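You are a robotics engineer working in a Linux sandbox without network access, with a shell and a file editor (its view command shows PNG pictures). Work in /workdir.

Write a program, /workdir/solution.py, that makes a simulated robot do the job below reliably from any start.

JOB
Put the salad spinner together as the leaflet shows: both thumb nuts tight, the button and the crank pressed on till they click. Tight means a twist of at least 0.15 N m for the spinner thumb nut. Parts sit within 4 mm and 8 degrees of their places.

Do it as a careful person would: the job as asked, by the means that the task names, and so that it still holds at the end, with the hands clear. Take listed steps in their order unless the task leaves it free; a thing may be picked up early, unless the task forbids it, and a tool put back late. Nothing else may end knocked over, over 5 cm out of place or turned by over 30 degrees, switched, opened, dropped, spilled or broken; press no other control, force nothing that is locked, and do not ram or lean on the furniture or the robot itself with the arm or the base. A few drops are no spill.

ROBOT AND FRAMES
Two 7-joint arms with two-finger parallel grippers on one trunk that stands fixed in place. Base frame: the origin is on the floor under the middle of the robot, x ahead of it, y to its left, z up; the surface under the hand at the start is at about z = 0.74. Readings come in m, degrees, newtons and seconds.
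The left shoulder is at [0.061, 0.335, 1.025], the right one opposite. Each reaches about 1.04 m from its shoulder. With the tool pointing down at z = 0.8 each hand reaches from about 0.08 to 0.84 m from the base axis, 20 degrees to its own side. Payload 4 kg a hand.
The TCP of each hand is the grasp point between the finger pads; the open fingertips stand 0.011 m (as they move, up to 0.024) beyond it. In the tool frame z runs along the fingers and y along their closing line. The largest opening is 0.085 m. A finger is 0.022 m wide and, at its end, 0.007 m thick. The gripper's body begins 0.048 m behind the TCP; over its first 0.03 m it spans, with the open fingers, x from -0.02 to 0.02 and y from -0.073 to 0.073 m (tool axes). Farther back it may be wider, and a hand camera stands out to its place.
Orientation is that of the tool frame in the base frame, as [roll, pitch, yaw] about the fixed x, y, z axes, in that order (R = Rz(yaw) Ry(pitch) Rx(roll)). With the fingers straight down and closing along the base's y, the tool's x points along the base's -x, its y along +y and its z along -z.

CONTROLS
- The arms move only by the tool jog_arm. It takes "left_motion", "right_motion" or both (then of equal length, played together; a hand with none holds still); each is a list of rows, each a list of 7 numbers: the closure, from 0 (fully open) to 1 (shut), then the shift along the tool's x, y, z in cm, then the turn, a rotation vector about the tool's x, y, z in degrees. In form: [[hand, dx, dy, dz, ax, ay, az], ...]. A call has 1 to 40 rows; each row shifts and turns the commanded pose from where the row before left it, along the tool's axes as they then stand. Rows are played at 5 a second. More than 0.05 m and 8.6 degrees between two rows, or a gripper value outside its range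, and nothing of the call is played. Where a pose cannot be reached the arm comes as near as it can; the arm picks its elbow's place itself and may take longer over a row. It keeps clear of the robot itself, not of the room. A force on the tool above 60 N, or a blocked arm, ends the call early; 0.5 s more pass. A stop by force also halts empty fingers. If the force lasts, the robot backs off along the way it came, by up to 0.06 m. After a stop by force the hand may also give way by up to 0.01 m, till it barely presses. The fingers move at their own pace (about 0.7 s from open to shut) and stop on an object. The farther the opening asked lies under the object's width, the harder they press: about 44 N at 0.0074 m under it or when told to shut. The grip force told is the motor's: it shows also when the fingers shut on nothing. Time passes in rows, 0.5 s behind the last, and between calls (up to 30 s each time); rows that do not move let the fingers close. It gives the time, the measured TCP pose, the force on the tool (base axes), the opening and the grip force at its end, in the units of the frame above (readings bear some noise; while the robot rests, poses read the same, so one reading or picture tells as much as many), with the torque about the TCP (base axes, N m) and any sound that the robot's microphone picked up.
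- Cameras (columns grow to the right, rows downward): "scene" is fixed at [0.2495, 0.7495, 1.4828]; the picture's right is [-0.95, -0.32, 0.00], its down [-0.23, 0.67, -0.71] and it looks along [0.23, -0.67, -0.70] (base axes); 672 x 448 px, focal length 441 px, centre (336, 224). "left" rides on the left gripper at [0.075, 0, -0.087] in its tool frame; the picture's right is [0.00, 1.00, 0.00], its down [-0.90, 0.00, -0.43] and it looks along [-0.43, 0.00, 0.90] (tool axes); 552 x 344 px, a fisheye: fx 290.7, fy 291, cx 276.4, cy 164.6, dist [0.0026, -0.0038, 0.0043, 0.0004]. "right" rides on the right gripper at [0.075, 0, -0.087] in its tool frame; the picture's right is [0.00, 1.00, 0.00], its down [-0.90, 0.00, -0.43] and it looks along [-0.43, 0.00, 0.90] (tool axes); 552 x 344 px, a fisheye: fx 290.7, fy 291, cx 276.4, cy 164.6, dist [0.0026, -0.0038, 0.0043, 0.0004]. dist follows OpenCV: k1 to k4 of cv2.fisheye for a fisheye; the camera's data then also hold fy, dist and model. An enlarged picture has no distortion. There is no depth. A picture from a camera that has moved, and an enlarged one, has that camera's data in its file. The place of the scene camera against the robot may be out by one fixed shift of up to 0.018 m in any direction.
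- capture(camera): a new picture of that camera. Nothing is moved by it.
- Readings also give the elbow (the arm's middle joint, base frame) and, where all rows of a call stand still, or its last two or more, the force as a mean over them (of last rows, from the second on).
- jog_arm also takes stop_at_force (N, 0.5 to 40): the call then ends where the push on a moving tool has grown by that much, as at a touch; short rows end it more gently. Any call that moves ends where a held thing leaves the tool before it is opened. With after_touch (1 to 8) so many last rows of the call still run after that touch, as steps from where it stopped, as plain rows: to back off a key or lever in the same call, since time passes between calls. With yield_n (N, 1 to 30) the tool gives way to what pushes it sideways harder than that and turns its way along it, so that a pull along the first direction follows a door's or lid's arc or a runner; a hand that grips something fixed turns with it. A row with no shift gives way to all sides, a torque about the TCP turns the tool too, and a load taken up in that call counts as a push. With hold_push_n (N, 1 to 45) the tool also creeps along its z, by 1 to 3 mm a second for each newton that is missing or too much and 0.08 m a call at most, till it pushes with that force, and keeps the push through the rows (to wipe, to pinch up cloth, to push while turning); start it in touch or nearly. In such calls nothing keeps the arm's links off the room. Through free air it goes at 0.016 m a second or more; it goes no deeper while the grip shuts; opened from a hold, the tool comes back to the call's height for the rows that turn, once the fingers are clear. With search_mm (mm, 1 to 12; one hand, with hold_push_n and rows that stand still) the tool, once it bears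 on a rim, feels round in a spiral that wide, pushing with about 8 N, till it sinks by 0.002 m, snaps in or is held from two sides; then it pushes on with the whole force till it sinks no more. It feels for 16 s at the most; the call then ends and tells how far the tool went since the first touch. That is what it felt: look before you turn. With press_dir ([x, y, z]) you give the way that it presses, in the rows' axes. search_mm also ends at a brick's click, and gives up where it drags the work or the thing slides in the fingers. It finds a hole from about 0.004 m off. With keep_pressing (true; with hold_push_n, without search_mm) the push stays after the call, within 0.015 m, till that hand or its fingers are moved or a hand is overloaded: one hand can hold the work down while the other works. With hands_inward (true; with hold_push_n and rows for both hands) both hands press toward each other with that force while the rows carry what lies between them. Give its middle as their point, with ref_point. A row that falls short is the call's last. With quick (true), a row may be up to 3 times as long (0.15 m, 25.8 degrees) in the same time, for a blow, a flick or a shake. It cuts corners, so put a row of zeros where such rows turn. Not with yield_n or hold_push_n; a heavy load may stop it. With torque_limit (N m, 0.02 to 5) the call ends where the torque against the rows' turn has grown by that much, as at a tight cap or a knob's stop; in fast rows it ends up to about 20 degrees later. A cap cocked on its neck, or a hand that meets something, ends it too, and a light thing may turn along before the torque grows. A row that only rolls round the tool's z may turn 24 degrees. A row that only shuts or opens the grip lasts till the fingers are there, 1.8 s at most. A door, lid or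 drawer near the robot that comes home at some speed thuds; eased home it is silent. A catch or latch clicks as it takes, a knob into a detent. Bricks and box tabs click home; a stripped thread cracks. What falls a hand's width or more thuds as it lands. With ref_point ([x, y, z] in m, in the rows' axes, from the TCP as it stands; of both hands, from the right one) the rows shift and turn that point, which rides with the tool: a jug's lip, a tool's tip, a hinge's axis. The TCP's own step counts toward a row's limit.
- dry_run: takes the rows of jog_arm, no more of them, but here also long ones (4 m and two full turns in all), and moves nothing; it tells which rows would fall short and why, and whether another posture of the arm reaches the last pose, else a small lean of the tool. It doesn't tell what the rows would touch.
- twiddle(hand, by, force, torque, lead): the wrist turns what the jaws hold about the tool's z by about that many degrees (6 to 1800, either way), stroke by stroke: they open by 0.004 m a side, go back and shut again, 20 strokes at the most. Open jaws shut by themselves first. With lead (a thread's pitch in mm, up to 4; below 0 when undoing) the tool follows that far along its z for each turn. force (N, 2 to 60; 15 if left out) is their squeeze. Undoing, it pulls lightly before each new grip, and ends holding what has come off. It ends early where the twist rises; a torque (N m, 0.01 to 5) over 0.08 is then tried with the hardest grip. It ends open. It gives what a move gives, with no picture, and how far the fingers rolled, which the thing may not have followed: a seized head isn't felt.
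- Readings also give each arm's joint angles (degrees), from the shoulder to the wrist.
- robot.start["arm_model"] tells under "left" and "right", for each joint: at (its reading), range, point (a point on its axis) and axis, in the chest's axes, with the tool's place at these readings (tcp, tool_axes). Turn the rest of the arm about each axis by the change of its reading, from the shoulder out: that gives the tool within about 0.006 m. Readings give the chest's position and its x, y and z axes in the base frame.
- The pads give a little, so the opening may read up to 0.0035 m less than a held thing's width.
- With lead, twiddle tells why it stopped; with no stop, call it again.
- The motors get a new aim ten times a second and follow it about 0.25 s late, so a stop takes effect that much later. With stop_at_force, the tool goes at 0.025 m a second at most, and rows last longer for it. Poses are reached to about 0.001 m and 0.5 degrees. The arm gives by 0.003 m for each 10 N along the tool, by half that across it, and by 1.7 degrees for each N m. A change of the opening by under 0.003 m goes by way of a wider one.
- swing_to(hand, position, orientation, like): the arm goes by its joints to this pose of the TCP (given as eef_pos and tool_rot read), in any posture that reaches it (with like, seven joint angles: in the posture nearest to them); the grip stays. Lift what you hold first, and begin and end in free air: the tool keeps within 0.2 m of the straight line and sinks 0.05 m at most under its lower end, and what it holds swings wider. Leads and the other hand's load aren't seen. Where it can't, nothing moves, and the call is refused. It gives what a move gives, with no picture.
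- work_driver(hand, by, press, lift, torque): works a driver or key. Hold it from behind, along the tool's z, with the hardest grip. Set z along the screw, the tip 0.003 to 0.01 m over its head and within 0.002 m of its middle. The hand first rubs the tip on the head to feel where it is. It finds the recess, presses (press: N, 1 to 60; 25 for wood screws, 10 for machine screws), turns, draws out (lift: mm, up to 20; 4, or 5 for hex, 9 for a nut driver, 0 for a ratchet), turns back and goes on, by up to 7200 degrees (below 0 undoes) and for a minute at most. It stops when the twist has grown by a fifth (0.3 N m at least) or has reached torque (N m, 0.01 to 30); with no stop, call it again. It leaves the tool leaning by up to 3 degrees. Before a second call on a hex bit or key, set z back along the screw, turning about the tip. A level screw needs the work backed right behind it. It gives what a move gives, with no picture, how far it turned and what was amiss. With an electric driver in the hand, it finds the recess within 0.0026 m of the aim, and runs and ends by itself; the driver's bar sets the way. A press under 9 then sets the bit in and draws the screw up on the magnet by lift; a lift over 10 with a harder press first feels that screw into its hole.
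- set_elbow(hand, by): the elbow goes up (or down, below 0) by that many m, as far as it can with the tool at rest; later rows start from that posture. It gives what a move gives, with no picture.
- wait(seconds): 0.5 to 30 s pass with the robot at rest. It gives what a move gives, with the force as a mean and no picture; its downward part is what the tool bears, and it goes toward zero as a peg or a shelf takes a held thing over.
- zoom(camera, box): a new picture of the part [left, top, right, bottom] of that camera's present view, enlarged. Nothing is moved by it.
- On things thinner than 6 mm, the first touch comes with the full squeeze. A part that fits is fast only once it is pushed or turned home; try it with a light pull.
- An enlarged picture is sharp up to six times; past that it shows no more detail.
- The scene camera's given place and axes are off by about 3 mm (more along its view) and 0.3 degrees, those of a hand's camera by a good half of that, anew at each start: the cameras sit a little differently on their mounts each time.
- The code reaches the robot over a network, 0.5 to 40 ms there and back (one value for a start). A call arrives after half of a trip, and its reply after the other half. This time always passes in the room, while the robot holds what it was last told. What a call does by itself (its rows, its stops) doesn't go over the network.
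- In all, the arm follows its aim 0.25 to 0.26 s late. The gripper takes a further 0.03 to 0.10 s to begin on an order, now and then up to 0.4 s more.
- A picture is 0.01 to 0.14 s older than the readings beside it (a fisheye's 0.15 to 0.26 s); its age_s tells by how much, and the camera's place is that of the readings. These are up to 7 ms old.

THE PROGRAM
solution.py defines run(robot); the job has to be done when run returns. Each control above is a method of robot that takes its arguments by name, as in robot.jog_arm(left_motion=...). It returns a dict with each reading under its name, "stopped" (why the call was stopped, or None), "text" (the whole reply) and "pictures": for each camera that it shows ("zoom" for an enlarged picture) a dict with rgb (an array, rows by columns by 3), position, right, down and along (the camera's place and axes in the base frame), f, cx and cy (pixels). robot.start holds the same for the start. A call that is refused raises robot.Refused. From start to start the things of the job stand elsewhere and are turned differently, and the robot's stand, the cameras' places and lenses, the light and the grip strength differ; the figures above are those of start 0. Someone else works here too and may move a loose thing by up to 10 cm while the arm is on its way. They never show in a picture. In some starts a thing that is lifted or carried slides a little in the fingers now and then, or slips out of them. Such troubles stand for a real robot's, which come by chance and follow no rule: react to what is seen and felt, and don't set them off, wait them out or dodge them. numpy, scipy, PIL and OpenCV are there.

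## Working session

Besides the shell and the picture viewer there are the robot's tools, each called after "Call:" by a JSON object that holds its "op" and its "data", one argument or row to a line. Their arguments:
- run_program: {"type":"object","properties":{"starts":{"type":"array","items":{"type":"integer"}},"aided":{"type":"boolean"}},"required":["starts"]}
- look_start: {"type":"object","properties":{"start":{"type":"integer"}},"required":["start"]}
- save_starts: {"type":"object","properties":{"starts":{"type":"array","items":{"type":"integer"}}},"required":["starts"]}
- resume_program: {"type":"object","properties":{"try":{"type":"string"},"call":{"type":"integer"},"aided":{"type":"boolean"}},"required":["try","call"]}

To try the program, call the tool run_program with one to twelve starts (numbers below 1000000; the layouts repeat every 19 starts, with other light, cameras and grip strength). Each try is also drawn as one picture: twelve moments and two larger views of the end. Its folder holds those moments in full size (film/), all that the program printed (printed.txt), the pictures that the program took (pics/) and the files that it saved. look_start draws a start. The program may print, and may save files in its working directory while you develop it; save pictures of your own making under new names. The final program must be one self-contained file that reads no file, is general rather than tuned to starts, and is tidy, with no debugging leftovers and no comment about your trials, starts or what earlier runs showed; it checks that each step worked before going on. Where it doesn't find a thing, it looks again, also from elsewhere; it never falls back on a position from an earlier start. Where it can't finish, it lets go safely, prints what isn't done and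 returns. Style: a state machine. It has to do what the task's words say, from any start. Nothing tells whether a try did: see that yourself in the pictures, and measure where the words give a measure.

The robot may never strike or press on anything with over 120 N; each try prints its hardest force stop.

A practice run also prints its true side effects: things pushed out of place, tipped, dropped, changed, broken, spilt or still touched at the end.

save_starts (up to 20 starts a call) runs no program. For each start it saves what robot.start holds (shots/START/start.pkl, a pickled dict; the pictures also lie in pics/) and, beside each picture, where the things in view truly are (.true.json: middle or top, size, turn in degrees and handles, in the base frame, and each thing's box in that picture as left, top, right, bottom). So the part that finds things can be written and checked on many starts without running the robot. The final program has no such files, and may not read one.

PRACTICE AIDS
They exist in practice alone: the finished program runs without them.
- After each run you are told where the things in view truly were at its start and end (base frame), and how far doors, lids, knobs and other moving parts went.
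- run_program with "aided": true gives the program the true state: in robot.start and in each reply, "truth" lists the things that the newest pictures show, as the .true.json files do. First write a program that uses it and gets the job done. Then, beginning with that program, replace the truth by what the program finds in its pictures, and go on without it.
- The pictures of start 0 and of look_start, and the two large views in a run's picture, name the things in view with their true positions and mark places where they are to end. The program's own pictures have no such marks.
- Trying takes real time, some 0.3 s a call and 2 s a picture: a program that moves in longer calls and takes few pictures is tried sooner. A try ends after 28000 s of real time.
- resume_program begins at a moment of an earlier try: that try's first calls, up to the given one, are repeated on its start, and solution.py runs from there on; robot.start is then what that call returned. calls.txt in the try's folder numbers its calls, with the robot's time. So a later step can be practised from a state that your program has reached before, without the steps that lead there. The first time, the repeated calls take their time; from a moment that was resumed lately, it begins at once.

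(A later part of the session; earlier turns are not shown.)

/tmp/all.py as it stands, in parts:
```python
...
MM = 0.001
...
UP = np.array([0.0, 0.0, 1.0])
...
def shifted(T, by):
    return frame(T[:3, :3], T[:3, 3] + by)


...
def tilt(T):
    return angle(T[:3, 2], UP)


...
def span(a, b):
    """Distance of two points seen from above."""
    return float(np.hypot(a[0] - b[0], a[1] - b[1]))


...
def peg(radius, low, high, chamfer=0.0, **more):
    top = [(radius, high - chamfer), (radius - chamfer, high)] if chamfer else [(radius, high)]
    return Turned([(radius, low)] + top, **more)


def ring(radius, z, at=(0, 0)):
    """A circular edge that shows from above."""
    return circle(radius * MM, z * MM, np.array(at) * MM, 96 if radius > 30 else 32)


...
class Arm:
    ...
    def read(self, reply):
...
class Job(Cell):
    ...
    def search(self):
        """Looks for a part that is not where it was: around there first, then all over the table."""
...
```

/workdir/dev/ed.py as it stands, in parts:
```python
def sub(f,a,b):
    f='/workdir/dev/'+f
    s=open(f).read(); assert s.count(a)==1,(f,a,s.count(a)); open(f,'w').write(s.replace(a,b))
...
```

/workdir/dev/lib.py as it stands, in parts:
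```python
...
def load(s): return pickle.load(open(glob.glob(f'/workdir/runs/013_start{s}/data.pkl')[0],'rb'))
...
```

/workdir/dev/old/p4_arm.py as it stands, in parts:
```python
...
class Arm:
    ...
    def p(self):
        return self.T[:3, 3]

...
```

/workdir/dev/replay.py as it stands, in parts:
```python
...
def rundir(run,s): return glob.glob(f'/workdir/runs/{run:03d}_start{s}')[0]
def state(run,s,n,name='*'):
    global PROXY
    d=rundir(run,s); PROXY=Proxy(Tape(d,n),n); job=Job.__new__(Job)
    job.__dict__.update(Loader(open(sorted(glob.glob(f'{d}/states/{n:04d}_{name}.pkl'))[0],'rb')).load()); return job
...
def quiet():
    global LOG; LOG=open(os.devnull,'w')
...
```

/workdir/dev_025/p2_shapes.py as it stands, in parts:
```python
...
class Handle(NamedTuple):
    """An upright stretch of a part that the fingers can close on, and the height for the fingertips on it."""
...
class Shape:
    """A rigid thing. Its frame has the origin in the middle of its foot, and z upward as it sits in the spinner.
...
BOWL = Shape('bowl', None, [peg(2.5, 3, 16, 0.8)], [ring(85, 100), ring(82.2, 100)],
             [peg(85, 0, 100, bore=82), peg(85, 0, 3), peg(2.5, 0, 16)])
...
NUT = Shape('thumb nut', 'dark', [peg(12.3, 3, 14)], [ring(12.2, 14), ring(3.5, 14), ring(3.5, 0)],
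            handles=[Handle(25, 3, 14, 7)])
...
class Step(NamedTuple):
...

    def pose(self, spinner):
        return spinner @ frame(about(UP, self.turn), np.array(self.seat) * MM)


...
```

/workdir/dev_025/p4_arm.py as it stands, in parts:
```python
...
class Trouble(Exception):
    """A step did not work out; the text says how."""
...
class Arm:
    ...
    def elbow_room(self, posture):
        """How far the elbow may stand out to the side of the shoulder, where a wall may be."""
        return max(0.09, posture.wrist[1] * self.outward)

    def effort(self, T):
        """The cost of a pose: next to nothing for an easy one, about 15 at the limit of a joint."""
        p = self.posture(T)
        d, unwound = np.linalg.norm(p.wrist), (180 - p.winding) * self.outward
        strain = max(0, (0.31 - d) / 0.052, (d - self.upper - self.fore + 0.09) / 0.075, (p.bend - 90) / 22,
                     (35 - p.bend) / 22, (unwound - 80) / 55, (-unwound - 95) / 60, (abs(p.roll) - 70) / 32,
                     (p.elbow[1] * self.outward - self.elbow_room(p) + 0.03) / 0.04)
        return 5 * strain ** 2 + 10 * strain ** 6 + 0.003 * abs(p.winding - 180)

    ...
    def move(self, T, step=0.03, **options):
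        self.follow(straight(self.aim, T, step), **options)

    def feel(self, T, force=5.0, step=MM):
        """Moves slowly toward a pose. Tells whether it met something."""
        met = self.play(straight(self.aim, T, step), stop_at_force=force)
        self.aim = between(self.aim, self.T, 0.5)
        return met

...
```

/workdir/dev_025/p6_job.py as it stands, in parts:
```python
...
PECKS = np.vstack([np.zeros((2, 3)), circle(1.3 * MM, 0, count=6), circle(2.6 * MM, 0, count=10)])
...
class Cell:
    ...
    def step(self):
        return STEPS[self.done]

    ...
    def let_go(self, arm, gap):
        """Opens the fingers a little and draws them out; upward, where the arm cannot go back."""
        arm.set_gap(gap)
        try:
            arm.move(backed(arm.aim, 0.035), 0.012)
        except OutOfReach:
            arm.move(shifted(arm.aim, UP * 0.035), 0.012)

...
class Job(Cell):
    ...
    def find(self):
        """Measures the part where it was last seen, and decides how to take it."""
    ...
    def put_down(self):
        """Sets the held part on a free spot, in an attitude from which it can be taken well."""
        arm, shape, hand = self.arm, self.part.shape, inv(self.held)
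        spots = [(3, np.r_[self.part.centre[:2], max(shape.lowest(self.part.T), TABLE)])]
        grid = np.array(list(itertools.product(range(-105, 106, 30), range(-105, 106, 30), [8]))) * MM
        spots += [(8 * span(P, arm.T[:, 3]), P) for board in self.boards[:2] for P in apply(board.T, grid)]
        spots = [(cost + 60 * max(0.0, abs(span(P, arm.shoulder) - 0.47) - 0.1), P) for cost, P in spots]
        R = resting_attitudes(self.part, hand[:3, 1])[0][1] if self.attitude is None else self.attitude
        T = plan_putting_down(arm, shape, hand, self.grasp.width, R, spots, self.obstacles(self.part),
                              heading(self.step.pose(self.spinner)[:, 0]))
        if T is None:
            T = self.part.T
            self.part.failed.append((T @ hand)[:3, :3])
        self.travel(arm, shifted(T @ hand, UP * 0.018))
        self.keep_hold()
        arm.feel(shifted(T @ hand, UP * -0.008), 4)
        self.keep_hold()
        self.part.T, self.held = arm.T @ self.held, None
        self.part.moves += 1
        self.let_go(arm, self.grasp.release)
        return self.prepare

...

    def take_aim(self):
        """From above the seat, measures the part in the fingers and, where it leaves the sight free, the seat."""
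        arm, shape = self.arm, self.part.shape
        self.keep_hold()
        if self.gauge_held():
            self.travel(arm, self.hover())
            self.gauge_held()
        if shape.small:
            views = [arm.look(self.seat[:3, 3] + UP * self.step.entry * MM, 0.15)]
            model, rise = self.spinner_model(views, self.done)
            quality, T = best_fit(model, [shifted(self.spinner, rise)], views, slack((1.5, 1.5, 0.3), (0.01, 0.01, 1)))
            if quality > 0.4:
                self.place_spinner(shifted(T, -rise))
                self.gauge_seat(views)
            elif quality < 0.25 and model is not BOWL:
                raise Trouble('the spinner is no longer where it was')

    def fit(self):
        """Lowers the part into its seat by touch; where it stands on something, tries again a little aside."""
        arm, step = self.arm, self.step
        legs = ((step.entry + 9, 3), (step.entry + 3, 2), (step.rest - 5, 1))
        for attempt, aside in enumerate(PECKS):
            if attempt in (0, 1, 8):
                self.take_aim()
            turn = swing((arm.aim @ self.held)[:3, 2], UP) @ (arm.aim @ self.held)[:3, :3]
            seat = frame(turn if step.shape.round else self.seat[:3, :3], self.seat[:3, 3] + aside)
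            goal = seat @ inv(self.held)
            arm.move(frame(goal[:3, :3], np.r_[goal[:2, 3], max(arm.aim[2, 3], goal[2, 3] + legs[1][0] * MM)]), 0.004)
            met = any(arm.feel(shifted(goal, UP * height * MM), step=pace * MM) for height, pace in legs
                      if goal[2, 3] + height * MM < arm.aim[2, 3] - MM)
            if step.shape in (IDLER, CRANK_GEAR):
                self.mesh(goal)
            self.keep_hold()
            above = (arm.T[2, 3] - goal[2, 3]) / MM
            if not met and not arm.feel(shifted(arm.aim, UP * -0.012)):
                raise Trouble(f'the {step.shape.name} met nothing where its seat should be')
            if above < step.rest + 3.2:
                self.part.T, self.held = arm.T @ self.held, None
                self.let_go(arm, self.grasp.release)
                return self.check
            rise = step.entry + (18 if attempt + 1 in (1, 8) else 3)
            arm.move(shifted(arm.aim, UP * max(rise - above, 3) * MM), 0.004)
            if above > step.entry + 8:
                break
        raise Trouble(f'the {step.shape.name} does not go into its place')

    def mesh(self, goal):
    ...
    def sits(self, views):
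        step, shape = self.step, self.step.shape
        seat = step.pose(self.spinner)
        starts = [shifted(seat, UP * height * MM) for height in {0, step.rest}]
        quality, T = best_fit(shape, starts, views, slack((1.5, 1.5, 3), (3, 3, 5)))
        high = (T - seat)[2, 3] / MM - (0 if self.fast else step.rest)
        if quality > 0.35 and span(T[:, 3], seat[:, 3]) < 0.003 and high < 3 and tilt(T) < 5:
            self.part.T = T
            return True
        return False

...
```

```bash
cd /workdir/runs; for d in 021_* 025_*; do echo -n "$d: "; grep 'best_fit\[take\] .*thumb nut' $d/log.txt | sed 's/.*take\] \(q[0-9.]*\).*\(foot[0-9.]* tilt[0-9.]*\).*/\1 \2;/' | head -6 | tr '\n' ' '; echo; done; grep -n 'thumb nut c\[' 025_start118/log.txt | sed -n '1,26p' | cut -c1-120; grep -n 'board c\|board \[' 025_start118/log.txt | head -3; ls 025_start118/pics | grep png | sort -n | awk -F_ '$1>640 && $1<850' | tr '\n' ' '; cat ../mont.py; sed -n 57,92p ../dev/p2_shapes.py; sed -n 385,480p ../dev/p3_vision.py; sed -n 60,140p ../dev/h.py
```

```text
021_start100: q0.77 foot741.4 tilt0.8; q0.59 foot749.3 tilt9.3; 
021_start101: q0.77 foot741.6 tilt0.5; q0.79 foot747.2 tilt44.5; 
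021_start102: q0.56 foot749.8 tilt15.3; q0.79 foot748.9 tilt0.5; 
021_start103: q0.77 foot741.6 tilt0.8; q0.77 foot750.2 tilt0.6; 
021_start104: q0.78 foot740.9 tilt1.1; q0.77 foot741.5 tilt0.5; 
021_start105: q0.80 foot749.4 tilt0.8; q0.81 foot749.3 tilt1.1; q0.80 foot741.8 tilt0.7; 
021_start106: q0.78 foot741.9 tilt0.8; q0.80 foot741.5 tilt0.5; 
021_start107: q0.79 foot748.8 tilt1.5; q0.76 foot740.9 tilt1.4; 
021_start108: q0.78 foot749.6 tilt0.8; q0.80 foot749.7 tilt1.2; 
021_start109: q0.76 foot749.0 tilt1.1; q0.78 foot741.1 tilt0.8; 
021_start3: q0.82 foot749.6 tilt1.1; q0.80 foot741.5 tilt0.7; 
021_start30: q0.77 foot741.4 tilt0.9; q0.79 foot741.7 tilt0.8; 
025_start110: q0.59 foot750.0 tilt12.5; q0.64 foot750.7 tilt11.9; q0.59 foot750.2 tilt13.9; q0.60 foot750.9 tilt14.9; q0.78 foot741.4 tilt1.1; q0.25 foot861.7 tilt102.5; 
025_start111: q0.78 foot748.9 tilt1.5; q0.76 foot749.0 tilt1.4; 
025_start112: q0.79 foot750.3 tilt0.7; q0.77 foot794.9 tilt39.5; q0.74 foot760.1 tilt1.1; q0.76 foot759.7 tilt0.7; q0.77 foot759.3 tilt1.2; 
025_start113: q0.78 foot749.3 tilt0.8; q0.80 foot741.4 tilt1.1; 
025_start114: q0.75 foot749.4 tilt0.9; q0.78 foot740.8 tilt0.8; 
025_start115: q0.79 foot750.0 tilt0.6; q0.79 foot741.6 tilt0.8; 
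025_start116: q0.79 foot749.6 tilt1.0; q0.74 foot740.6 tilt1.2; 
025_start117: q0.81 foot749.1 tilt1.4; q0.80 foot741.1 tilt1.0; 
025_start118: q0.79 foot749.6 tilt0.9; q0.45 foot744.6 tilt30.8; q0.43 foot763.6 tilt91.6; q0.70 foot745.9 tilt1.8; 
025_start119: q0.71 foot749.5 tilt5.5; q0.77 foot741.4 tilt0.8; 
025_start120: q0.76 foot741.6 tilt0.7; q0.79 foot747.3 tilt44.3; 
025_start121: q0.79 foot749.5 tilt0.3; q0.79 foot749.8 tilt0.9; 
113:    measure[examine] q0.47 thumb nut c[522.4 196.6 750. ] foot750.0 tilt90.1 yaw26.0 
672:    measure[examine] q0.72 thumb nut c[612.3 190.  755.9] foot748.9 tilt0.0 yaw1.6 
680:    best_fit[take] q0.79 thumb nut c[612.9 190.2 756.6] foot749.6 tilt0.9 yaw1.7 
686:    best_fit[fit_held] q0.87 thumb nut c[612.9 189.9 756.5] foot749.5 tilt0.8 yaw1.5 
695:    best_fit[fit_held] q0.85 thumb nut c[407.   65.8 903.5] foot896.5 tilt0.3 yaw-20.3 
706:    best_fit[fit_held] q0.87 thumb nut c[404.5  66.6 904.1] foot897.1 tilt0.4 yaw-20.4 
726:    best_fit[sits] q0.66 thumb nut c[404.7  66.3 880.6] foot873.6 tilt1.6 yaw-91.1 
737:    best_fit[screw] q0.76 thumb nut c[404.6  66.5 881.3] foot874.3 tilt0.0 yaw-91.1 
860:    best_fit[sits] q0.66 thumb nut c[404.8  67.3 875.3] foot868.3 tilt2.1 yaw-91.7 
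872:    measure[examine] q0.59 thumb nut c[302.2 364.2 750. ] foot744.0 tilt30.8 yaw-10.6 
881:    best_fit[take] q0.45 thumb nut c[302.5 364.1 750.6] foot744.6 tilt30.8 yaw-10.6 
887:    best_fit[fit_held] q0.39 thumb nut c[302.4 363.4 750.6] foot744.7 tilt31.5 yaw-10.8 
897:    best_fit[fit_held] q0.34 thumb nut c[419.3  -2.5 905.2] foot898.2 tilt0.9 yaw-51.2 
908:    best_fit[fit_held] q0.31 thumb nut c[419.3  -2.4 903.7] foot896.7 tilt0.3 yaw-50.5 
940:    best_fit[fit_held] q0.39 thumb nut c[420.2  -1.8 904.3] foot897.3 tilt1.3 yaw-50.6 
983:    plan_putting_down thumb nut c[485.9 201.  754.8] foot747.8 tilt0.0 yaw-40.0
1010:    measure[examine] q0.74 thumb nut c[478.6 201.4 762.9] foot763.0 tilt90.4 yaw-120.8 
1019:    best_fit[take] q0.43 thumb nut c[477.6 201.7 763.4] foot763.6 tilt91.6 yaw-122.2 
1025:    best_fit[fit_held] q0.72 thumb nut c[479.5 199.8 762.7] foot762.7 tilt89.3 yaw-119.0 
1028:    plan_putting_down thumb nut c[575.9 231.  754.8] foot747.8 tilt0.0 yaw60.0
1049:    measure[examine] q0.70 thumb nut c[574.8 231.9 751.8] foot744.8 tilt0.0 yaw6.8 
1057:    best_fit[take] q0.70 thumb nut c[575.3 231.8 752.9] foot745.9 tilt1.8 yaw7.3 
1063:    best_fit[fit_held] q0.80 thumb nut c[575.2 231.3 753.1] foot746.1 tilt1.1 yaw7.6 
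1073:    best_fit[fit_held] q0.80 thumb nut c[423.1  -5.9 904.1] foot897.1 tilt0.5 yaw-20.9 
1094:    best_fit[sits] q0.65 thumb nut c[422.   -4.6 872.3] foot865.3 tilt0.3 yaw-91.0 
1106:    best_fit[screw] q0.70 thumb nut c[421.1  -3.5 872.9] foot865.9 tilt0.0 yaw-91.0 
713_zoom.png 716_zoom.png 720_zoom.png 724_zoom.png 729_zoom.png 734_zoom.png 741_zoom.png 742_zoom.png 750_zoom.png 751_zoom.png 779_zoom.png 780_zoom.png 829_zoom.png 832_zoom.png 835_zoom.png 839_zoom.png 843_zoom.png 848_zoom.png import sys,cv2,numpy as np
def mont(files,out,cols,scale=1,rot=False):
    ims=[cv2.imread(f) for f in files]
    if rot: ims=[cv2.rotate(i,cv2.ROTATE_180) for i in ims]
    h=max(i.shape[0] for i in ims);w=max(i.shape[1] for i in ims)
    ims=[cv2.putText(cv2.copyMakeBorder(i,0,h-i.shape[0],0,w-i.shape[1],0),f.split('/')[-1][:-4],(4,14),0,.45,(255,0,255),1) for i,f in zip(ims,files)]
    while len(ims)%cols: ims.append(ims[0]*0)
    m=np.vstack([np.hstack(ims[i:i+cols]) for i in range(0,len(ims),cols)])
    cv2.imwrite(out,cv2.resize(m,None,fx=scale,fy=scale,interpolation=cv2.INTER_AREA))
if __name__=='__main__':
    mont(sys.argv[4:],'m.png',int(sys.argv[1]),float(sys.argv[2]),sys.argv[3]=='r')
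BOWL = Shape('bowl', None, [peg(2.5, 3, 16, 0.8)], [ring(85, 100), ring(82.2, 100)],
             [peg(85, 0, 100, bore=82), peg(85, 0, 3), peg(2.5, 0, 16)])
BUSH = Shape('pivot bush', 'dark', [peg(8, 0, 16, 1)], [ring(7, 16), ring(8, 15), ring(8, 0), ring(3, 0)],
             handles=[Handle(16, 0, 15, 7.5)], socket=True)
BASKET = Shape('basket', None, [peg(14, 2.5, 17.5)], [ring(75.5, 78), ring(73, 78), ring(14, 17.5), ring(62, 2.5)],
               [peg(75.5, 0, 78, bore=72.5), peg(75, 0, 2.5), peg(14, 0, 17.5)], [Handle(28, 2.5, 17.5, 6.5)])
DISC = Shape('drive disc', 'yellow', [peg(76.6, 5.8, 8.2), peg(12, 8.2, 17.5), peg(4.5, 17.5, 42, 1.8)],
             solids=[peg(72.5, 0, 6), peg(76.6, 5.8, 8.2), peg(12, 8.2, 17.5), peg(4.5, 17.5, 42)],
             handles=[Handle(9, 17.5, 40, 20)])
LID = Shape('lid', 'green', LID_PEGS, [ring(88, 22), ring(85, 22), ring(7, 17, (-24, 0))],
            LID_PEGS + [peg(88, 7, 22, bore=85), peg(85, 0, 10)],
            [Handle(9, 10, 30.5, 14.5, STUDS[1])], round_=False)
LID_OUTLINE = Shape('lid', 'green', [peg(88, 8, 22)])
PINION = gear('red pinion', 'red', 10.2, 5)
IDLER = gear('blue idler gear', 'blue', 12, 3.65)
CRANK_GEAR = Shape('orange crank gear', 'orange',
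                   [peg(20, 0, 7, kind='toothed'), peg(9, 7, 18), peg(5.5, 18, 40, 1.6)],
                   [ring(9, 18), ring(3.9, 40), ring(3.6, 0), ring(19, 6.9)], handles=[Handle(11, 18, 38.4, 21.5)])
PLUNGER = Shape('brake plunger', 'purple', [peg(6.5, 0, 17.7), peg(4, 17.7, 36, 1)], [ring(3, 36)],
                handles=[Handle(8, 17.7, 35, 20.5), Handle(13, 0, 17.7, 9)])
COVER = Shape('gear cover', None, [Block((-67, 79), (-26, 26), (0, 23), kind='faint')],
              [rectangle((-67, 79), (-26, 26), 23), ring(4.85, 23, (-24, 0)), ring(6, 23, (54, 0))]
              + [ring(3.65, 23, at) for at in STUDS],
              handles=[Handle(52, 0, 23, 9, (6, 0), flat=True)], round_=False)
NUT = Shape('thumb nut', 'dark', [peg(12.3, 3, 14)], [ring(12.2, 14), ring(3.5, 14), ring(3.5, 0)],
            handles=[Handle(25, 3, 14, 7)])
BUTTON = Shape('brake button', 'red', [peg(8, 0, 14, 1)], [ring(7, 14), ring(8, 0), ring(4.2, 0)],
               handles=[Handle(16, 0, 13, 6)], socket=True)
CRANK = Shape('crank', 'green',
              [peg(9.5, 0, 21.7, 1), Block((7.5, 50), (-6.2, 6.2), (15.8, 20.6)),
               Turned([(5.6, 20.6), (10, 26.4), (10, 43), (7, 46)], at=(43.3, 0), kind='white')],
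              handles=[Handle(19, 0, 20.7, 7), Handle(20, 26.4, 43, 28, (43.3, 0))], round_=False)
CRANK_AT_REST = about([0, 1, 0], 21.5)

STUD = Shape('stud', None, [peg(3, 34, 46, 1)], [ring(2, 46)], piece_of=[LID])
BARE_LID = Shape('bare lid', None, LID_PEGS, LID.edges, round_=False, piece_of=[LID])
        T = frame(R, P - R @ shape.middle)
        lines = [(p.view.eye, p.view.ray(p.view.project(P) - p.miss(T))) for p in patches]
        T = shifted(T, meeting_point(lines, P) - P)
        tried.append((np.mean([p.overlap(T) for p in patches]) + 0.02 * (tilt(T) < 1), T))
    views, borders = [p.view for p in patches], [p.border for p in patches]
    axes, starts = 2 if shape.round else slice(3), []
    for _, T in sorted(tried, key=lambda pair: -pair[0]):
        if len(starts) < keep and all(np.linalg.norm((T - S)[:3, axes]) > 0.5 for S in starts):
            starts.append(T)
    poses = [refine(shape, T, views, (4, 3, 2, 1.5), borders=borders, rough=True) for T in starts]
    if shape.round:
        poses.append(refine(shape, tried[0][1], views, (4, 3, 2, 1.5), LEVEL, borders, rough=True))
    return sorted(((np.mean([p.overlap(T) for p in patches]), T) for T in poses), key=lambda pair: -pair[0]), patches


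def hollowness(shape, T, views):
    """How much darker the middle of a part's foot looks than its rim; None where no view shows the foot."""
    found = []
    for view in views:
        facing = -unit(view.eye - T[:3, 3]) @ T[:3, 2]
        if facing > 0.14:
            hole, rim = (sample(view.rgb, view.project(apply(T, ring(r, 0)))).mean(1) for r in (2, 6))
            found.append((facing, 1 - np.percentile(hole, 30) / (np.median(rim) + 1)))
    return max(found)[1] if found else None


def upside_down(shape, T, views):
    """Whether the views show a part's socket at the end that T takes for its head."""
    if not shape.socket:
        return False
    foot, head = (hollowness(shape, S, views) for S in (T, shape.flipped(T)))
    return (0.22 if head is None else head) > (0.22 if foot is None else foot)


def levelled(shape, T):
    return moved(T, shape.centre(T), np.r_[0, 0, 0, rotvec(swing(T[:3, 2], UP))])


def polish(shape, T, views, reaches, borders=None):
    """Refines a pose; one that is all but level is taken to stand flat."""
    if tilt(T) < 0.1 and shape.small:
        T = refine(shape, T, views, reaches, LEVEL, borders)
    T = refine(shape, T, views, reaches, borders=borders)
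    if tilt(T) < 0.17 / shape.size:
        T = refine(shape, levelled(shape, T), views, reaches[-2:], LEVEL, borders)
    return T


def measure(shape, T, views):
    """The pose of a loose part from enlarged pictures, given about where it is: (quality from 0 to 1, pose)."""
    if shape is LID:
        return measure_lid(T, views)
    if shape.colour is None:
        starts = [T] if shape.round else [T, T @ frame(about(UP, 180), 2 * shape.middle * [1, 1, 0])]
        starts = [shifted(S, [0, 0, dz]) for S in starts for dz in (0, -0.005, 0.005)]
        poses = [polish(shape, S, views, (8, 6, 4, 3, 2, 1.2, 0.8, 0.5)) for S in starts]
        return max(((agreement(shape, S, views, 0.5)[0], S) for S in poses), key=lambda pair: pair[0])
    poses, patches = poses_by_colour(shape, views, shape.centre(T), 7)
    if not poses:
        return 0.0, T

    trust = 0.35 if shape.colour == 'dark' else 0.6

    def rated(S):
        S = polish(shape, S, [p.view for p in patches], (2, 1.3, 0.8, 0.5), [p.border for p in patches])
        fit = trust * np.mean([p.overlap(S) for p in patches]) + (1 - trust) * agreement(shape, S, views)[0]
        resting = tilt(S) < 1 or abs(tilt(S) - 90) < 4
        return fit + 0.02 * resting - 10 * max(0.0, TABLE - 0.004 - shape.lowest(S)), S

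    starts = [S for overlap, S in poses if overlap > poses[0][0] - 0.12]
    if shape.colour == 'dark':
        starts += [shape.flipped(S) for S in starts if tilt(S) > 45 and shape.socket]
        starts = [shifted(S, UP * rise) for S in starts for rise in (0, 0.003, 0.006)]
    quality, T = max(map(rated, starts), key=lambda pair: pair[0])
    nudges = [moved(T, apply(T, [0, 0, 0.006]), np.r_[0, 0, 0, level(a) * 0.22]) for a in range(0, 360, 60)]
    sight = sum(unit(view.eye - shape.centre(T)) for view in views)
    nudges += [shifted(T, sight / sight[2] * (z - shape.lowest(T))) for z in FLOORS]
    quality, T = max([(quality, T), *map(rated, nudges)], key=lambda pair: pair[0])
    if upside_down(shape, T, views):
        T = polish(shape, shape.flipped(T), views, (0.7, 0.5))
    return quality, T


def measure_lid(T, views):
    poses, _ = poses_by_colour(LID_OUTLINE, views, LID.centre(T))
    if poses and poses[0][0] > 0.8:
        T = poses[0][1]
    rim, pegs = Shape('rim', None, [], LID.edges[:2]), Shape('pegs', None, LID.bodies, LID.edges[2:])
    T = refine(rim, T, views, (3, 2, 1, 0.7))
    turned = [T @ frame(about(UP, yaw)) for yaw in range(0, 360, 4)]
    turned.sort(key=lambda S: -agreement(pegs, S, views, 0.8)[0])
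    poses = [polish(LID, S, views, (2.5, 1.5, 1, 0.7, 0.5)) for S in turned[:4]]
    T = max(poses, key=lambda S: agreement(pegs, S, views)[0])
    return agreement(LID, T, views, 0.5)[0], T


                G = r if name == 'plan_fitting' or r is None else r[0]
                say('    ' + name, None if G is None else ('w', G.width, 'gap', G.gap, 'tcp', G.hand[:3, 3] * 1e3, 'lean %.0f' % angle(G.hand[:3, 2], -UP), 'slant %.0f' % angle((a[1].T @ G.hand)[:3, 2], -UP)), '%.1fs' % (time.process_time() - t0))
            elif name == 'plan_putting_down': say('    plan_putting_down', None if r is None else show(a[1], r))
        return r
    globals()[name] = g
for _n in 'measure best_fit calibration sightings plan_fitting plan_turning plan_putting_down'.split(): traced(_n)
class Saver(pickle.Pickler):
    def persistent_id(self, o):
        if isinstance(o, Shape): return [k for k, v in SHAPES.items() if v is o][0]
        if isinstance(o, Proxy): return 'proxy'
        if o is PROXY.Refused: return 'refused'
        for c in (Thing, Arm, Grasp, Handle):
            if o is c: return 'class:' + c.__name__
class Loader(pickle.Unpickler):
    def persistent_load(self, k): return PROXY if k == 'proxy' else PROXY.Refused if k == 'refused' else globals()[k[6:]] if k.startswith('class:') else SHAPES[k]
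STATE_NAMES = 'survey prepare find search take put_down carry fit check press screw recover finish give_up'.split()
def instrument(job):
    for n in STATE_NAMES:
        def w(n=n, f=getattr(job, n)):
            say('== %d %s %s call %d' % (job.done, STEPS[min(job.done, 12)].shape.name, n, PROXY.n))
            if PROXY.out:
                os.makedirs('states', exist_ok=True)
                with open('states/%04d_%s.pkl' % (PROXY.n, n), 'wb') as o: Saver(o).dump({k: v for k, v in job.__dict__.items() if k not in STATE_NAMES})
            if job.done >= STOP_AT: return None
            try: return f()
            except Trouble as e: say('   TROUBLE', job.done, n, e); NOTES.append('%d:%s:%s' % (job.done, n, str(e)[-28:])); raise
            finally:
                if n in ('search', 'put_down'): NOTES.append('%d:%s' % (job.done, n))
        setattr(job, n, w)
NOTES, STOP_AT, RESUME, PROXY = [], 99, None, None
def run(robot):
    global PROXY
    PROXY = Proxy(robot)
    if RESUME:
        job = Job.__new__(Job); path = RESUME(robot) if callable(RESUME) else RESUME
        job.__dict__.update(Loader(open(path, 'rb')).load()); PROXY.n, first = int(os.path.basename(path)[:4]), os.path.basename(path)[5:-4]
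        instrument(job); survey = job.survey
        def once(): job.survey = survey; return getattr(job, first)
        job.survey = once
    else:
        job = Job(PROXY); instrument(job)
    try: job.run()
    except Exception: say(traceback.format_exc()); print(traceback.format_exc()[-400:])
    print('done', job.done, 'calls', PROXY.n, 'cpu %.0f' % time.process_time(), *NOTES)
```

```bash
cd /workdir/dev; grep -n -A32 '^def plan_putting_down' p5_plan.py; grep -n -A22 '^def resting_attitudes' p5_plan.py
```

```text
316:def plan_putting_down(arm, shape, hand, width, R, spots, obstacles, natural_yaw):
317-    """A pose for a held part with the attitude R (and any yaw) at one of some (cost, point) spots."""
318-    margin = np.full(len(shape.corners), 0.02)
319-    standing = Obstacles([thing for thing in obstacles.things if thing.shape is not BOARD])
320-    options = []
321-    for yaw in range(0, 360, 20):
322-        turned = about(UP, yaw) @ R
323-        offset = np.r_[(turned @ shape.middle)[:2], shape.lowest(frame(turned))]
324-        awkward = 0 if shape.round else 0.03 * max(0, abs(wrap(yaw - natural_yaw)) - 30)
325-        for cost, P in spots:
326-            T = frame(turned, P - offset)
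327-            options.append((cost + awkward + 0.004 * abs(wrap(heading((T @ hand)[:, 0]) - heading(arm.T[:, 0]))), T))
328-
329-    def further_cost(T, budget):
330-        cost = arm.effort(T @ hand)
331-        if cost < budget:
332-            cost += standing.crowding(np.maximum(apply(T, shape.corners), [-9, -9, TABLE + 0.021]), margin)
333-        if cost < budget:
334-            cost += cost_of_righting(arm, shape, T, obstacles)
335-        if cost < budget:
336-            cost += obstacles.cost(T @ hand, width, width + 0.008, budget - cost)
337-        if cost < budget:
338-            cost += arm.hardship(arm.way_to(T @ hand))
339-        return cost, T
340-
341-    return cheapest(options, further_cost)[1]
242:def resting_attitudes(thing, closing):
243-    """How a thing may be put down so that it is easier to take next time: (cost, rotation) pairs.
244-
245-    The last of them leaves it as it lies, and only brings it to a better spot.
246-    """
247-    if thing.shape is CRANK:
248-        better, halfway = [(0, CRANK_AT_REST)], [about([1, 0, 0], a) for a in (-90, 90)]
249-    elif not thing.shape.small:
250-        better, halfway = [(0, np.eye(3))], []
251-    else:
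252-        tilts = [(0, 0), (2.5, 12)] + [(7, 24)] * (thing.shape is not PLUNGER)
253-        better = [(cost, about(closing, a * s)) for cost, a in tilts for s in (-1, 1)]
254-        halfway = [about(closing, a) for a in (-95, 95)]
255-    return better + [(8, R) for R in halfway if tilt(thing.T) > 108] + [(11 + 4 * thing.moves, thing.T[:3, :3])]
256-
257-
258-@functools.lru_cache(None)
259-def least_effort(arm, up):
260-    """The effort of the easiest pose at the table in which `up`, a direction in the tool's frame, is the vertical."""
261-    places = [np.r_[arm.shoulder[:2] + [ahead, 0], TABLE + 0.03] for ahead in (0.38, 0.52)]
262-    return min(arm.effort(frame(about(UP, yaw) @ swing(up, UP), P)) for yaw in range(0, 360, 20) for P in places)
263-
264-
```

```bash
cd /workdir/dev; sed -n '866,882p;1005,1011p;1017,1019p;1046,1049p;1055,1057p' ../runs/025_start118/log.txt | grep zoom; sed -n '668,680p' ../runs/025_start118/log.txt | grep zoom; cat > /tmp/pp.py <<'E'
import pickle,glob,cv2,numpy as np,re,sys
d='/workdir/runs/025_start118'
L=open(d+'/log.txt').read().split('\n')
ns=[int(re.search(r'#(\d+)',L[i])[1]) for a,b in ((668,680),(866,887),(1005,1019),(1046,1057)) for i in range(a-1,b) if 'zoom' in L[i]]
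R={}
for name in sorted(glob.glob(d+'/replies*.pkl'))[:2]:
    f=open(name,'rb')
    while True:
        try: n,r=pickle.load(f)
        except EOFError: break
        if n in ns: R[n]=cv2.putText(cv2.resize(cv2.imdecode(r['pictures']['zoom']['rgb'],1)[...,::-1].copy(),(330,330)),str(n),(4,16),0,.6,(255,0,255),2)
ims=[(255*(R[n]/255.)**.6).astype('uint8') for n in ns]
while len(ims)%4: ims.append(ims[0]*0)
cv2.imwrite('/workdir/m1.png',np.vstack([np.hstack(ims[i:i+4]) for i in range(0,len(ims),4)]))
E
python3 /tmp/pp.py; grep -n 'FLOORS =\|^TABLE\|^BOARD\|^PEGS' p*.py; grep -n -A12 'def flipped\|def lowest' p2_shapes.py | head -30; grep -n -A22 '^class Thing' p*.py; ls ../runs/025_start112/states | grep '^04[89]'; ls ../runs/025_start110/states | grep '^04[89]\|^102' ; ls ../runs/025_start111/states | grep '^11[56]'
```

```text
  #664 zoom l box=[155, 74, 247, 166]
  #668 zoom l box=[304, 13, 396, 105]
  #673 zoom l box=[229, 117, 321, 209]
  #777 zoom l box=[154, 14, 246, 106]
  #780 zoom l box=[304, 74, 396, 166]
  #784 zoom l box=[231, 142, 323, 234]
  #808 zoom l box=[302, 14, 394, 106]
  #812 zoom l box=[232, 124, 324, 216]
  #492 zoom l box=[152, 13, 244, 105]
  #495 zoom l box=[305, 14, 397, 106]
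  #499 zoom l box=[227, 131, 319, 223]
p1_geo.py:18:TABLE = 0.74
p1_geo.py:19:FLOORS = (TABLE, TABLE + 0.008)
p2_shapes.py:96:BOARD_PEGS = [peg(3.5, 8, 24, at=(-110, -125)), peg(3, 8, 24, at=(-50, -125)), peg(10, 8, 18, at=(90, -122)),
p2_shapes.py:98:BOARD = Shape('board', None, [Block((-150, 150), (-160, 160), (0, 8), kind='faint')],
p2_shapes.py:100:PEGS = Shape('pegs', None, BOARD_PEGS, round_=False)
40:    def lowest(self, T):
41-        return apply(T, self.corners)[:, 2].min()
42-
43:    def flipped(self, T):
44-        return T @ frame(about([1, 0, 0], 180), [0, 0, self.height])
45-
46-
47-def gear(name, colour, radius, bore):
48-    bodies = [peg(radius, 0, 7.4, kind='toothed'), peg(7.5, 7.4, 17.3)]
49-    return Shape(name, colour, bodies, [ring(7.5, 17.3), ring(bore, 17.3), ring(bore, 0), ring(radius - 1.1, 7.2)],
50-                 handles=[Handle(15, 7.4, 17.3, 9.5), Handle(2 * radius, 0, 7.4, 1.5)])
51-
52-
53-STUDS = [(-56, 0), (13, 17)]
54-LID_PEGS = ([peg(4.5, 10, 30.5, at=at) for at in STUDS] + [peg(3, 30.5, 46, 1, at=at) for at in STUDS]
55-            + [peg(3, 10, 25.7, 0.6, at=(x, 0)) for x in (22, 54)] + [peg(9.5, 10, 17, at=(-24, 0))])
p5_plan.py:5:class Thing:
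p5_plan.py-6-    """Something on the table: its shape and its pose (None till it is found).
p5_plan.py-7-
p5_plan.py-8-    failed holds the attitudes of the grasps that were of no use, and moves tells how often it has been put down.
p5_plan.py-9-    """
p5_plan.py-10-
p5_plan.py-11-    def __init__(self, shape, T=None):
p5_plan.py-12-        self.shape, self.T = shape, T
p5_plan.py-13-        self.measured, self.failed, self.moves = False, [], 0
p5_plan.py-14-
p5_plan.py-15-    @property
p5_plan.py-16-    def centre(self):
p5_plan.py-17-        return self.shape.centre(self.T)
p5_plan.py-18-
p5_plan.py-19-    def tries(self, R):
p5_plan.py-20-        """How often a grasp with about this attitude of the hand has been of no use."""
p5_plan.py-21-        return sum(np.linalg.norm(rotvec(R.T @ earlier)) < 0.5 for earlier in self.failed)
p5_plan.py-22-
p5_plan.py-23-    def stands_for(self, shape, P):
p5_plan.py-24-        """Whether what looks like a shape at some point is this very thing."""
p5_plan.py-25-        alike = (self.shape.colour, self.shape.small) == (shape.colour, shape.small)
p5_plan.py-26-        return alike and self.T is not None and span(P, self.centre) < (0.013 if shape.small else 0.05)
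p5_plan.py-27-
0486_carry.pkl
0489_fit.pkl
0483_take.pkl
0494_carry.pkl
0498_fit.pkl
1023_put_down.pkl
1028_put_down.pkl
1028_recover.pkl
1029_put_down.pkl
1029_recover.pkl
1159_put_down.pkl
1169_recover.pkl
```

View /workdir/m1.png

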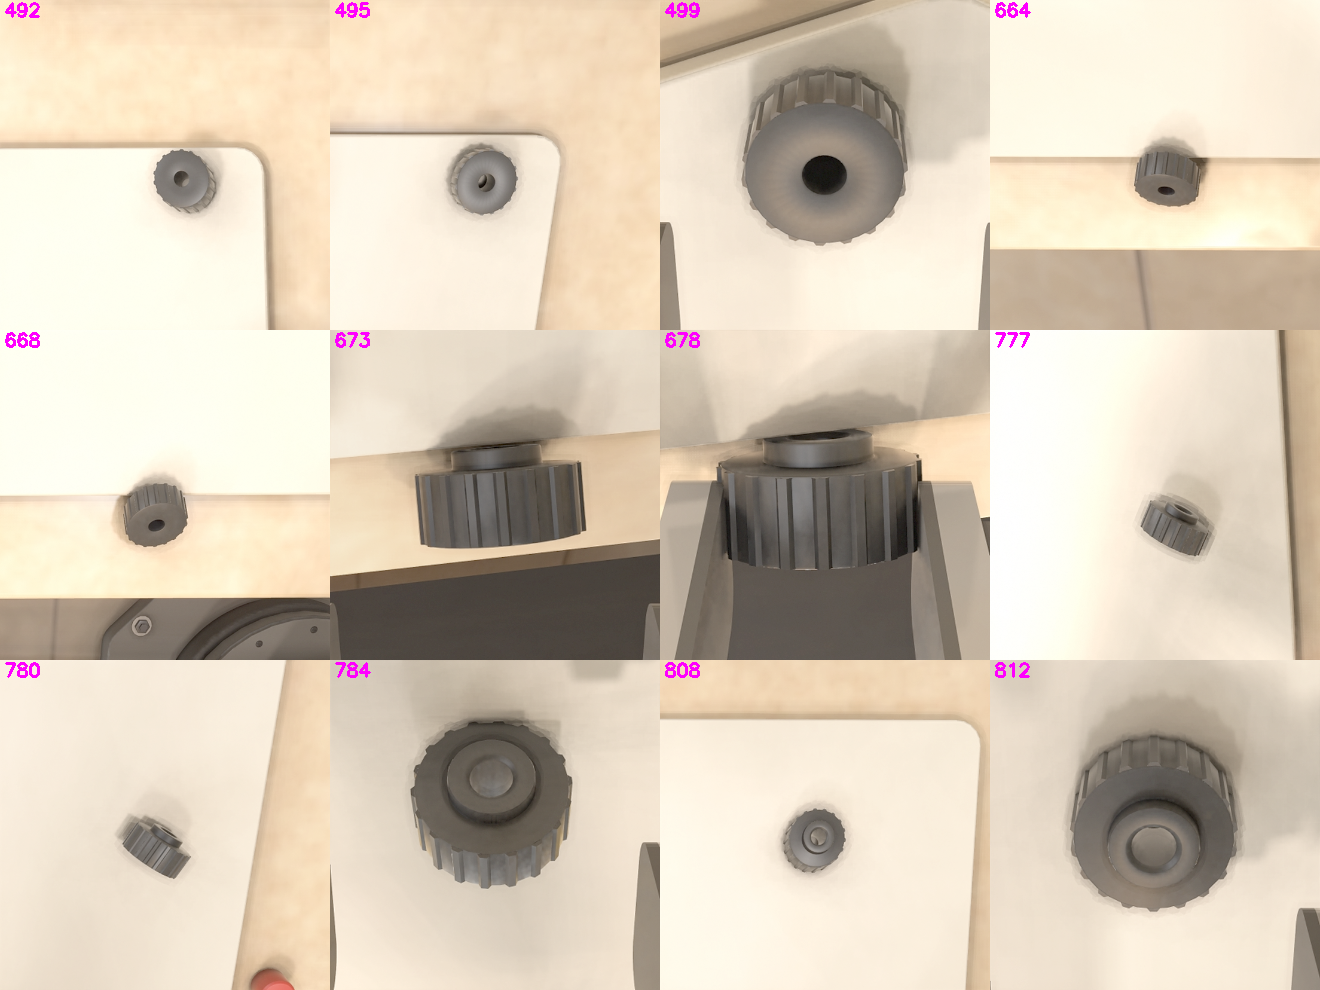

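```bash
cd /workdir/dev; python3 - <<'E'
from ed import *
sub('p2_shapes.py',"""NUT = Shape('thumb nut', 'dark', [peg(12.3, 3, 14)], [ring(12.2, 14), ring(3.5, 14), ring(3.5, 0)],
            handles=[Handle(25, 3, 14, 7)])""","""NUT = Shape('thumb nut', 'dark', [peg(12.3, 3, 14), peg(6.8, 0, 3)],
            [ring(12.2, 14), ring(3.5, 14), ring(6.8, 0), ring(3.5, 0)], handles=[Handle(25, 3, 14, 7)])""")
sub('p3_vision.py',"if tilt(S) > 45 and shape.socket]","if tilt(S) > 45]")
sub('p6_job.py','''    def take_aim(self):
        """From above the seat, measures the part in the fingers and, where it leaves the sight free, the seat."""
''','''    def take_aim(self):
        """From above the seat, measures the part in the fingers and, where it leaves the sight free, the seat.
        Tells how well the spinner is seen to stand in its place, from 0 to 1."""
''')
sub('p6_job.py','''            elif quality < 0.25 and model is not BOWL:
                raise Trouble('the spinner is no longer where it was')
''','''            if model is not BOWL:
                return quality
        return 1.0
''')
sub('p6_job.py','''        for attempt, aside in enumerate(PECKS):
            if attempt in (0, 1, 8):
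                self.take_aim()
''','''        leeway = 4.9 if step.shape is NUT else 3.2
        plainness = self.take_aim()
        if plainness < 0.25:
            raise Trouble('the spinner is no longer where it was')
        for attempt, aside in enumerate(PECKS):
''')
sub('p6_job.py','''            if above < step.rest + 3.2:
                self.part.T, self.held = arm.T @ self.held, None
                self.let_go(arm, self.grasp.release)
                return self.check
            rise = step.entry + (18 if attempt + 1 in (1, 8) else 3)
            arm.move(shifted(arm.aim, UP * max(rise - above, 3) * MM), 0.004)
            if above > step.entry + 8:
                break
        raise Trouble(f'the {step.shape.name} does not go into its place')
''','''            if above < step.rest + leeway:
                return self.release
            touch, aim_anew = arm.aim, attempt in (0, 7)
            arm.move(shifted(touch, UP * max(step.entry + (18 if aim_anew else 3) - above, 3) * MM), 0.004)
            if above > step.entry + 8:
                break
            if aim_anew and self.take_aim() < plainness / 2:
                # A part that has caught on what it goes on takes the lid up with it: both are set down again.
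                if above < step.entry and arm.feel(shifted(touch, UP * -0.005)):
                    return self.release
                raise Trouble('the spinner is no longer where it was')
        raise Trouble(f'the {step.shape.name} does not go into its place')

    def release(self):
        self.part.T, self.held = self.arm.T @ self.held, None
        self.let_go(self.arm, self.grasp.release)
        return self.check
''')
sub('p6_job.py','''        leeway = 4.9 if step.shape is NUT else 3.2
''','')
sub('p6_job.py','step.rest + leeway','step.rest + step.leeway')
sub('p6_job.py',"and high < 3 and tilt(T) < 5","and high < (3 if self.fast else step.leeway) and tilt(T) < 5")
sub('p6_job.py','''        high = (T - seat)[2, 3] / MM - (0 if self.fast else step.rest)
        if quality > 0.35 and span(T[:, 3], seat[:, 3]) < 0.003 and high < (3 if self.fast else step.leeway) and tilt(T) < 5:''','''        low = (T - seat)[2, 3] / MM < (3 if self.fast else step.rest + step.leeway)
        if quality > 0.35 and span(T[:, 3], seat[:, 3]) < 0.003 and low and tilt(T) < 5:''')
sub('p2_shapes.py','''    def pose(self, spinner):''','''    @property
    def leeway(self):
        """How far above its rest a part counts as on; a nut may catch on the very end of its thread."""
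        return 4.9 if self.finish == 'screw' else 3.2

    def pose(self, spinner):''')
sub('p6_job.py','''        spots = [(cost + 60 * max(0.0, abs(span(P, arm.shoulder) - 0.47) - 0.1), P) for cost, P in spots]
''','''        spots = [(cost + 60 * max(0.0, abs(span(P, arm.shoulder) - 0.47) - 0.1), P) for cost, P in spots]
''')
sub('p4_arm.py','''(p.elbow[1] * self.outward - self.elbow_room(p) + 0.03) / 0.04)''','''(p.elbow[1] * self.outward - self.elbow_room(p) + 0.03) / 0.04,
                     (0.2 - span(p.elbow + self.shoulder, np.zeros(3))) / 0.06)''')
sub('h.py','carry fit check','carry fit release check')
E
cat > /tmp/nut.py <<'E'
import sys; exec(open('/workdir/dev/replay.py').read()); quiet()
part=int(sys.argv[1]); out=[]
dirs=[(int(d[14:17]),int(d.split('start')[1])) for d in sorted(glob.glob('/workdir/runs/02[15]_*'),reverse=True)]
class Stop(Exception): pass
def measure(shape,T,views):
    if shape is NUT: out.append((tag,T,views))
    raise Stop
for run,s in dirs[part::2]:
    ns=[int(l.split()[-1]) for l in open(rundir(run,s)+'/log.txt') if l.startswith('==') and 'thumb nut find' in l][:5]
    for n in ns:
        tag=(run,s,n)
        try: state(run,s,n,'find').find()
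        except Stop: pass
        except Exception as e: print(tag,repr(e))
class P(pickle.Pickler):
    def persistent_id(self,o): return o.__name__ if isinstance(o,type) and o.__name__ in ('View','Camera') else None
P(open(f'/tmp/nuts{part}.pkl','wb')).dump(out); print(len(out))
E
cat lib.py; (python3 /tmp/nut.py 0 & python3 /tmp/nut.py 1; wait)
```

```text
import sys,glob,pickle,json,os,time
sys.path.insert(0,'/workdir')
src=''.join(open(f).read() for f in sorted(glob.glob(os.environ.get('SRC','/workdir/dev')+'/p[0-9]*.py')))
open('/tmp/all.py','w').write(src)
exec(compile(src,'/tmp/all.py','exec'))
np.set_printoptions(precision=1,suppress=True,linewidth=200)
def draw(view,items):
    im=view.rgb[...,::-1].copy()
    for shape,T in items:
        P,n,o,c=contour(shape,T,view)
        for (u,v),k in zip(view.project(P),o): cv2.circle(im,(int(u*16),int(v*16)),12,(255,0,255) if k else (255,255,0),-1,cv2.LINE_AA,4)
    return im
def crop(view,im,P,size,out=200):
    u,v=view.project(P); s=size*view.scale(P)/out
    return cv2.warpAffine(im,np.array([[s,0,u-s*out/2],[0,s,v-s*out/2]]),(out,out),flags=cv2.WARP_INVERSE_MAP|cv2.INTER_LINEAR)
def sheet(ims,cols=3,scale=1,out='/workdir/m.png'):
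    h=max(i.shape[0] for i in ims);w=max(i.shape[1] for i in ims)
    ims=[cv2.copyMakeBorder(i,0,h-i.shape[0],0,w-i.shape[1],0) for i in ims]
    while len(ims)%cols: ims.append(ims[0]*0)
    m=np.vstack([np.hstack(ims[i:i+cols]) for i in range(0,len(ims),cols)])
    cv2.imwrite(out,cv2.resize(m,None,fx=scale,fy=scale,interpolation=cv2.INTER_AREA))
def load(s): return pickle.load(open(glob.glob(f'/workdir/runs/013_start{s}/data.pkl')[0],'rb'))
SS=[2,3,5,6,7,11,13,16]
NAMES={'spinner bowl':BOWL,'pivot bush':BUSH,'spinner basket':BASKET,'drive disc':DISC,'spinner lid':LID,'red pinion':PINION,'blue idler gear':IDLER,'orange crank gear':CRANK_GEAR,'brake plunger':PLUNGER,'gear cover':COVER,'spinner thumb nut':NUT,'brake button':BUTTON,'spinner crank':CRANK}
def mkview(e,C=np.eye(4)):
    v=View(e[3],C); v.cover(finger_blocks(e[2]),e[1]); return v
def truecal(d):
    out={}
    for side,names in (('left',('drive disc','spinner basket','spinner bowl')),('right',('spinner lid','gear cover'))):
        C=np.eye(4); items=[]
        for t,got in d['looks']:
            if t['name'] in names and got[0][0]==side and t['tilt']==0 and t['name']!='gear cover':
                sh=NAMES[t['name']]; vs=[mkview(e) for e in got]; P=np.array(t['centre'])
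                T=measure(sh,frame(None,P-sh.middle),vs)[1]; T=levelled(sh,T); T=shifted(T,P-sh.centre(T)); 
                if sh is not BOWL: T[2,3]=t['foot_top_z'][0]
                items.append((sh,T,vs))
        for reach in np.array((6,5,4,3,2,1.5,1,.7,.5))*MM:
            terms=[]
            for sh,T,vs in items:
                for view in vs:
                    view.T=view.told@C; P,n,o,w=misfits(sh,T,view,reach); own=-edge_rows(view,P,n,view.eye); ax=view.T[:3,:3]
                    terms.append((np.c_[own[:,:3]@ax,own[:,3:]@ax],o,w,np.full(len(P),max(.4*reach*view.scale(sh.centre(T)),1.5))))
            x=robust_step(*(np.concatenate(c) for c in zip(*terms)),slack((1.5,)*3,(.2,)*3),np.r_[-C[:3,3],-rotvec(C[:3,:3])]); C=C@frame(rot(x[3:]),x[:3])
        out[side]=C
    return out
26
32
```

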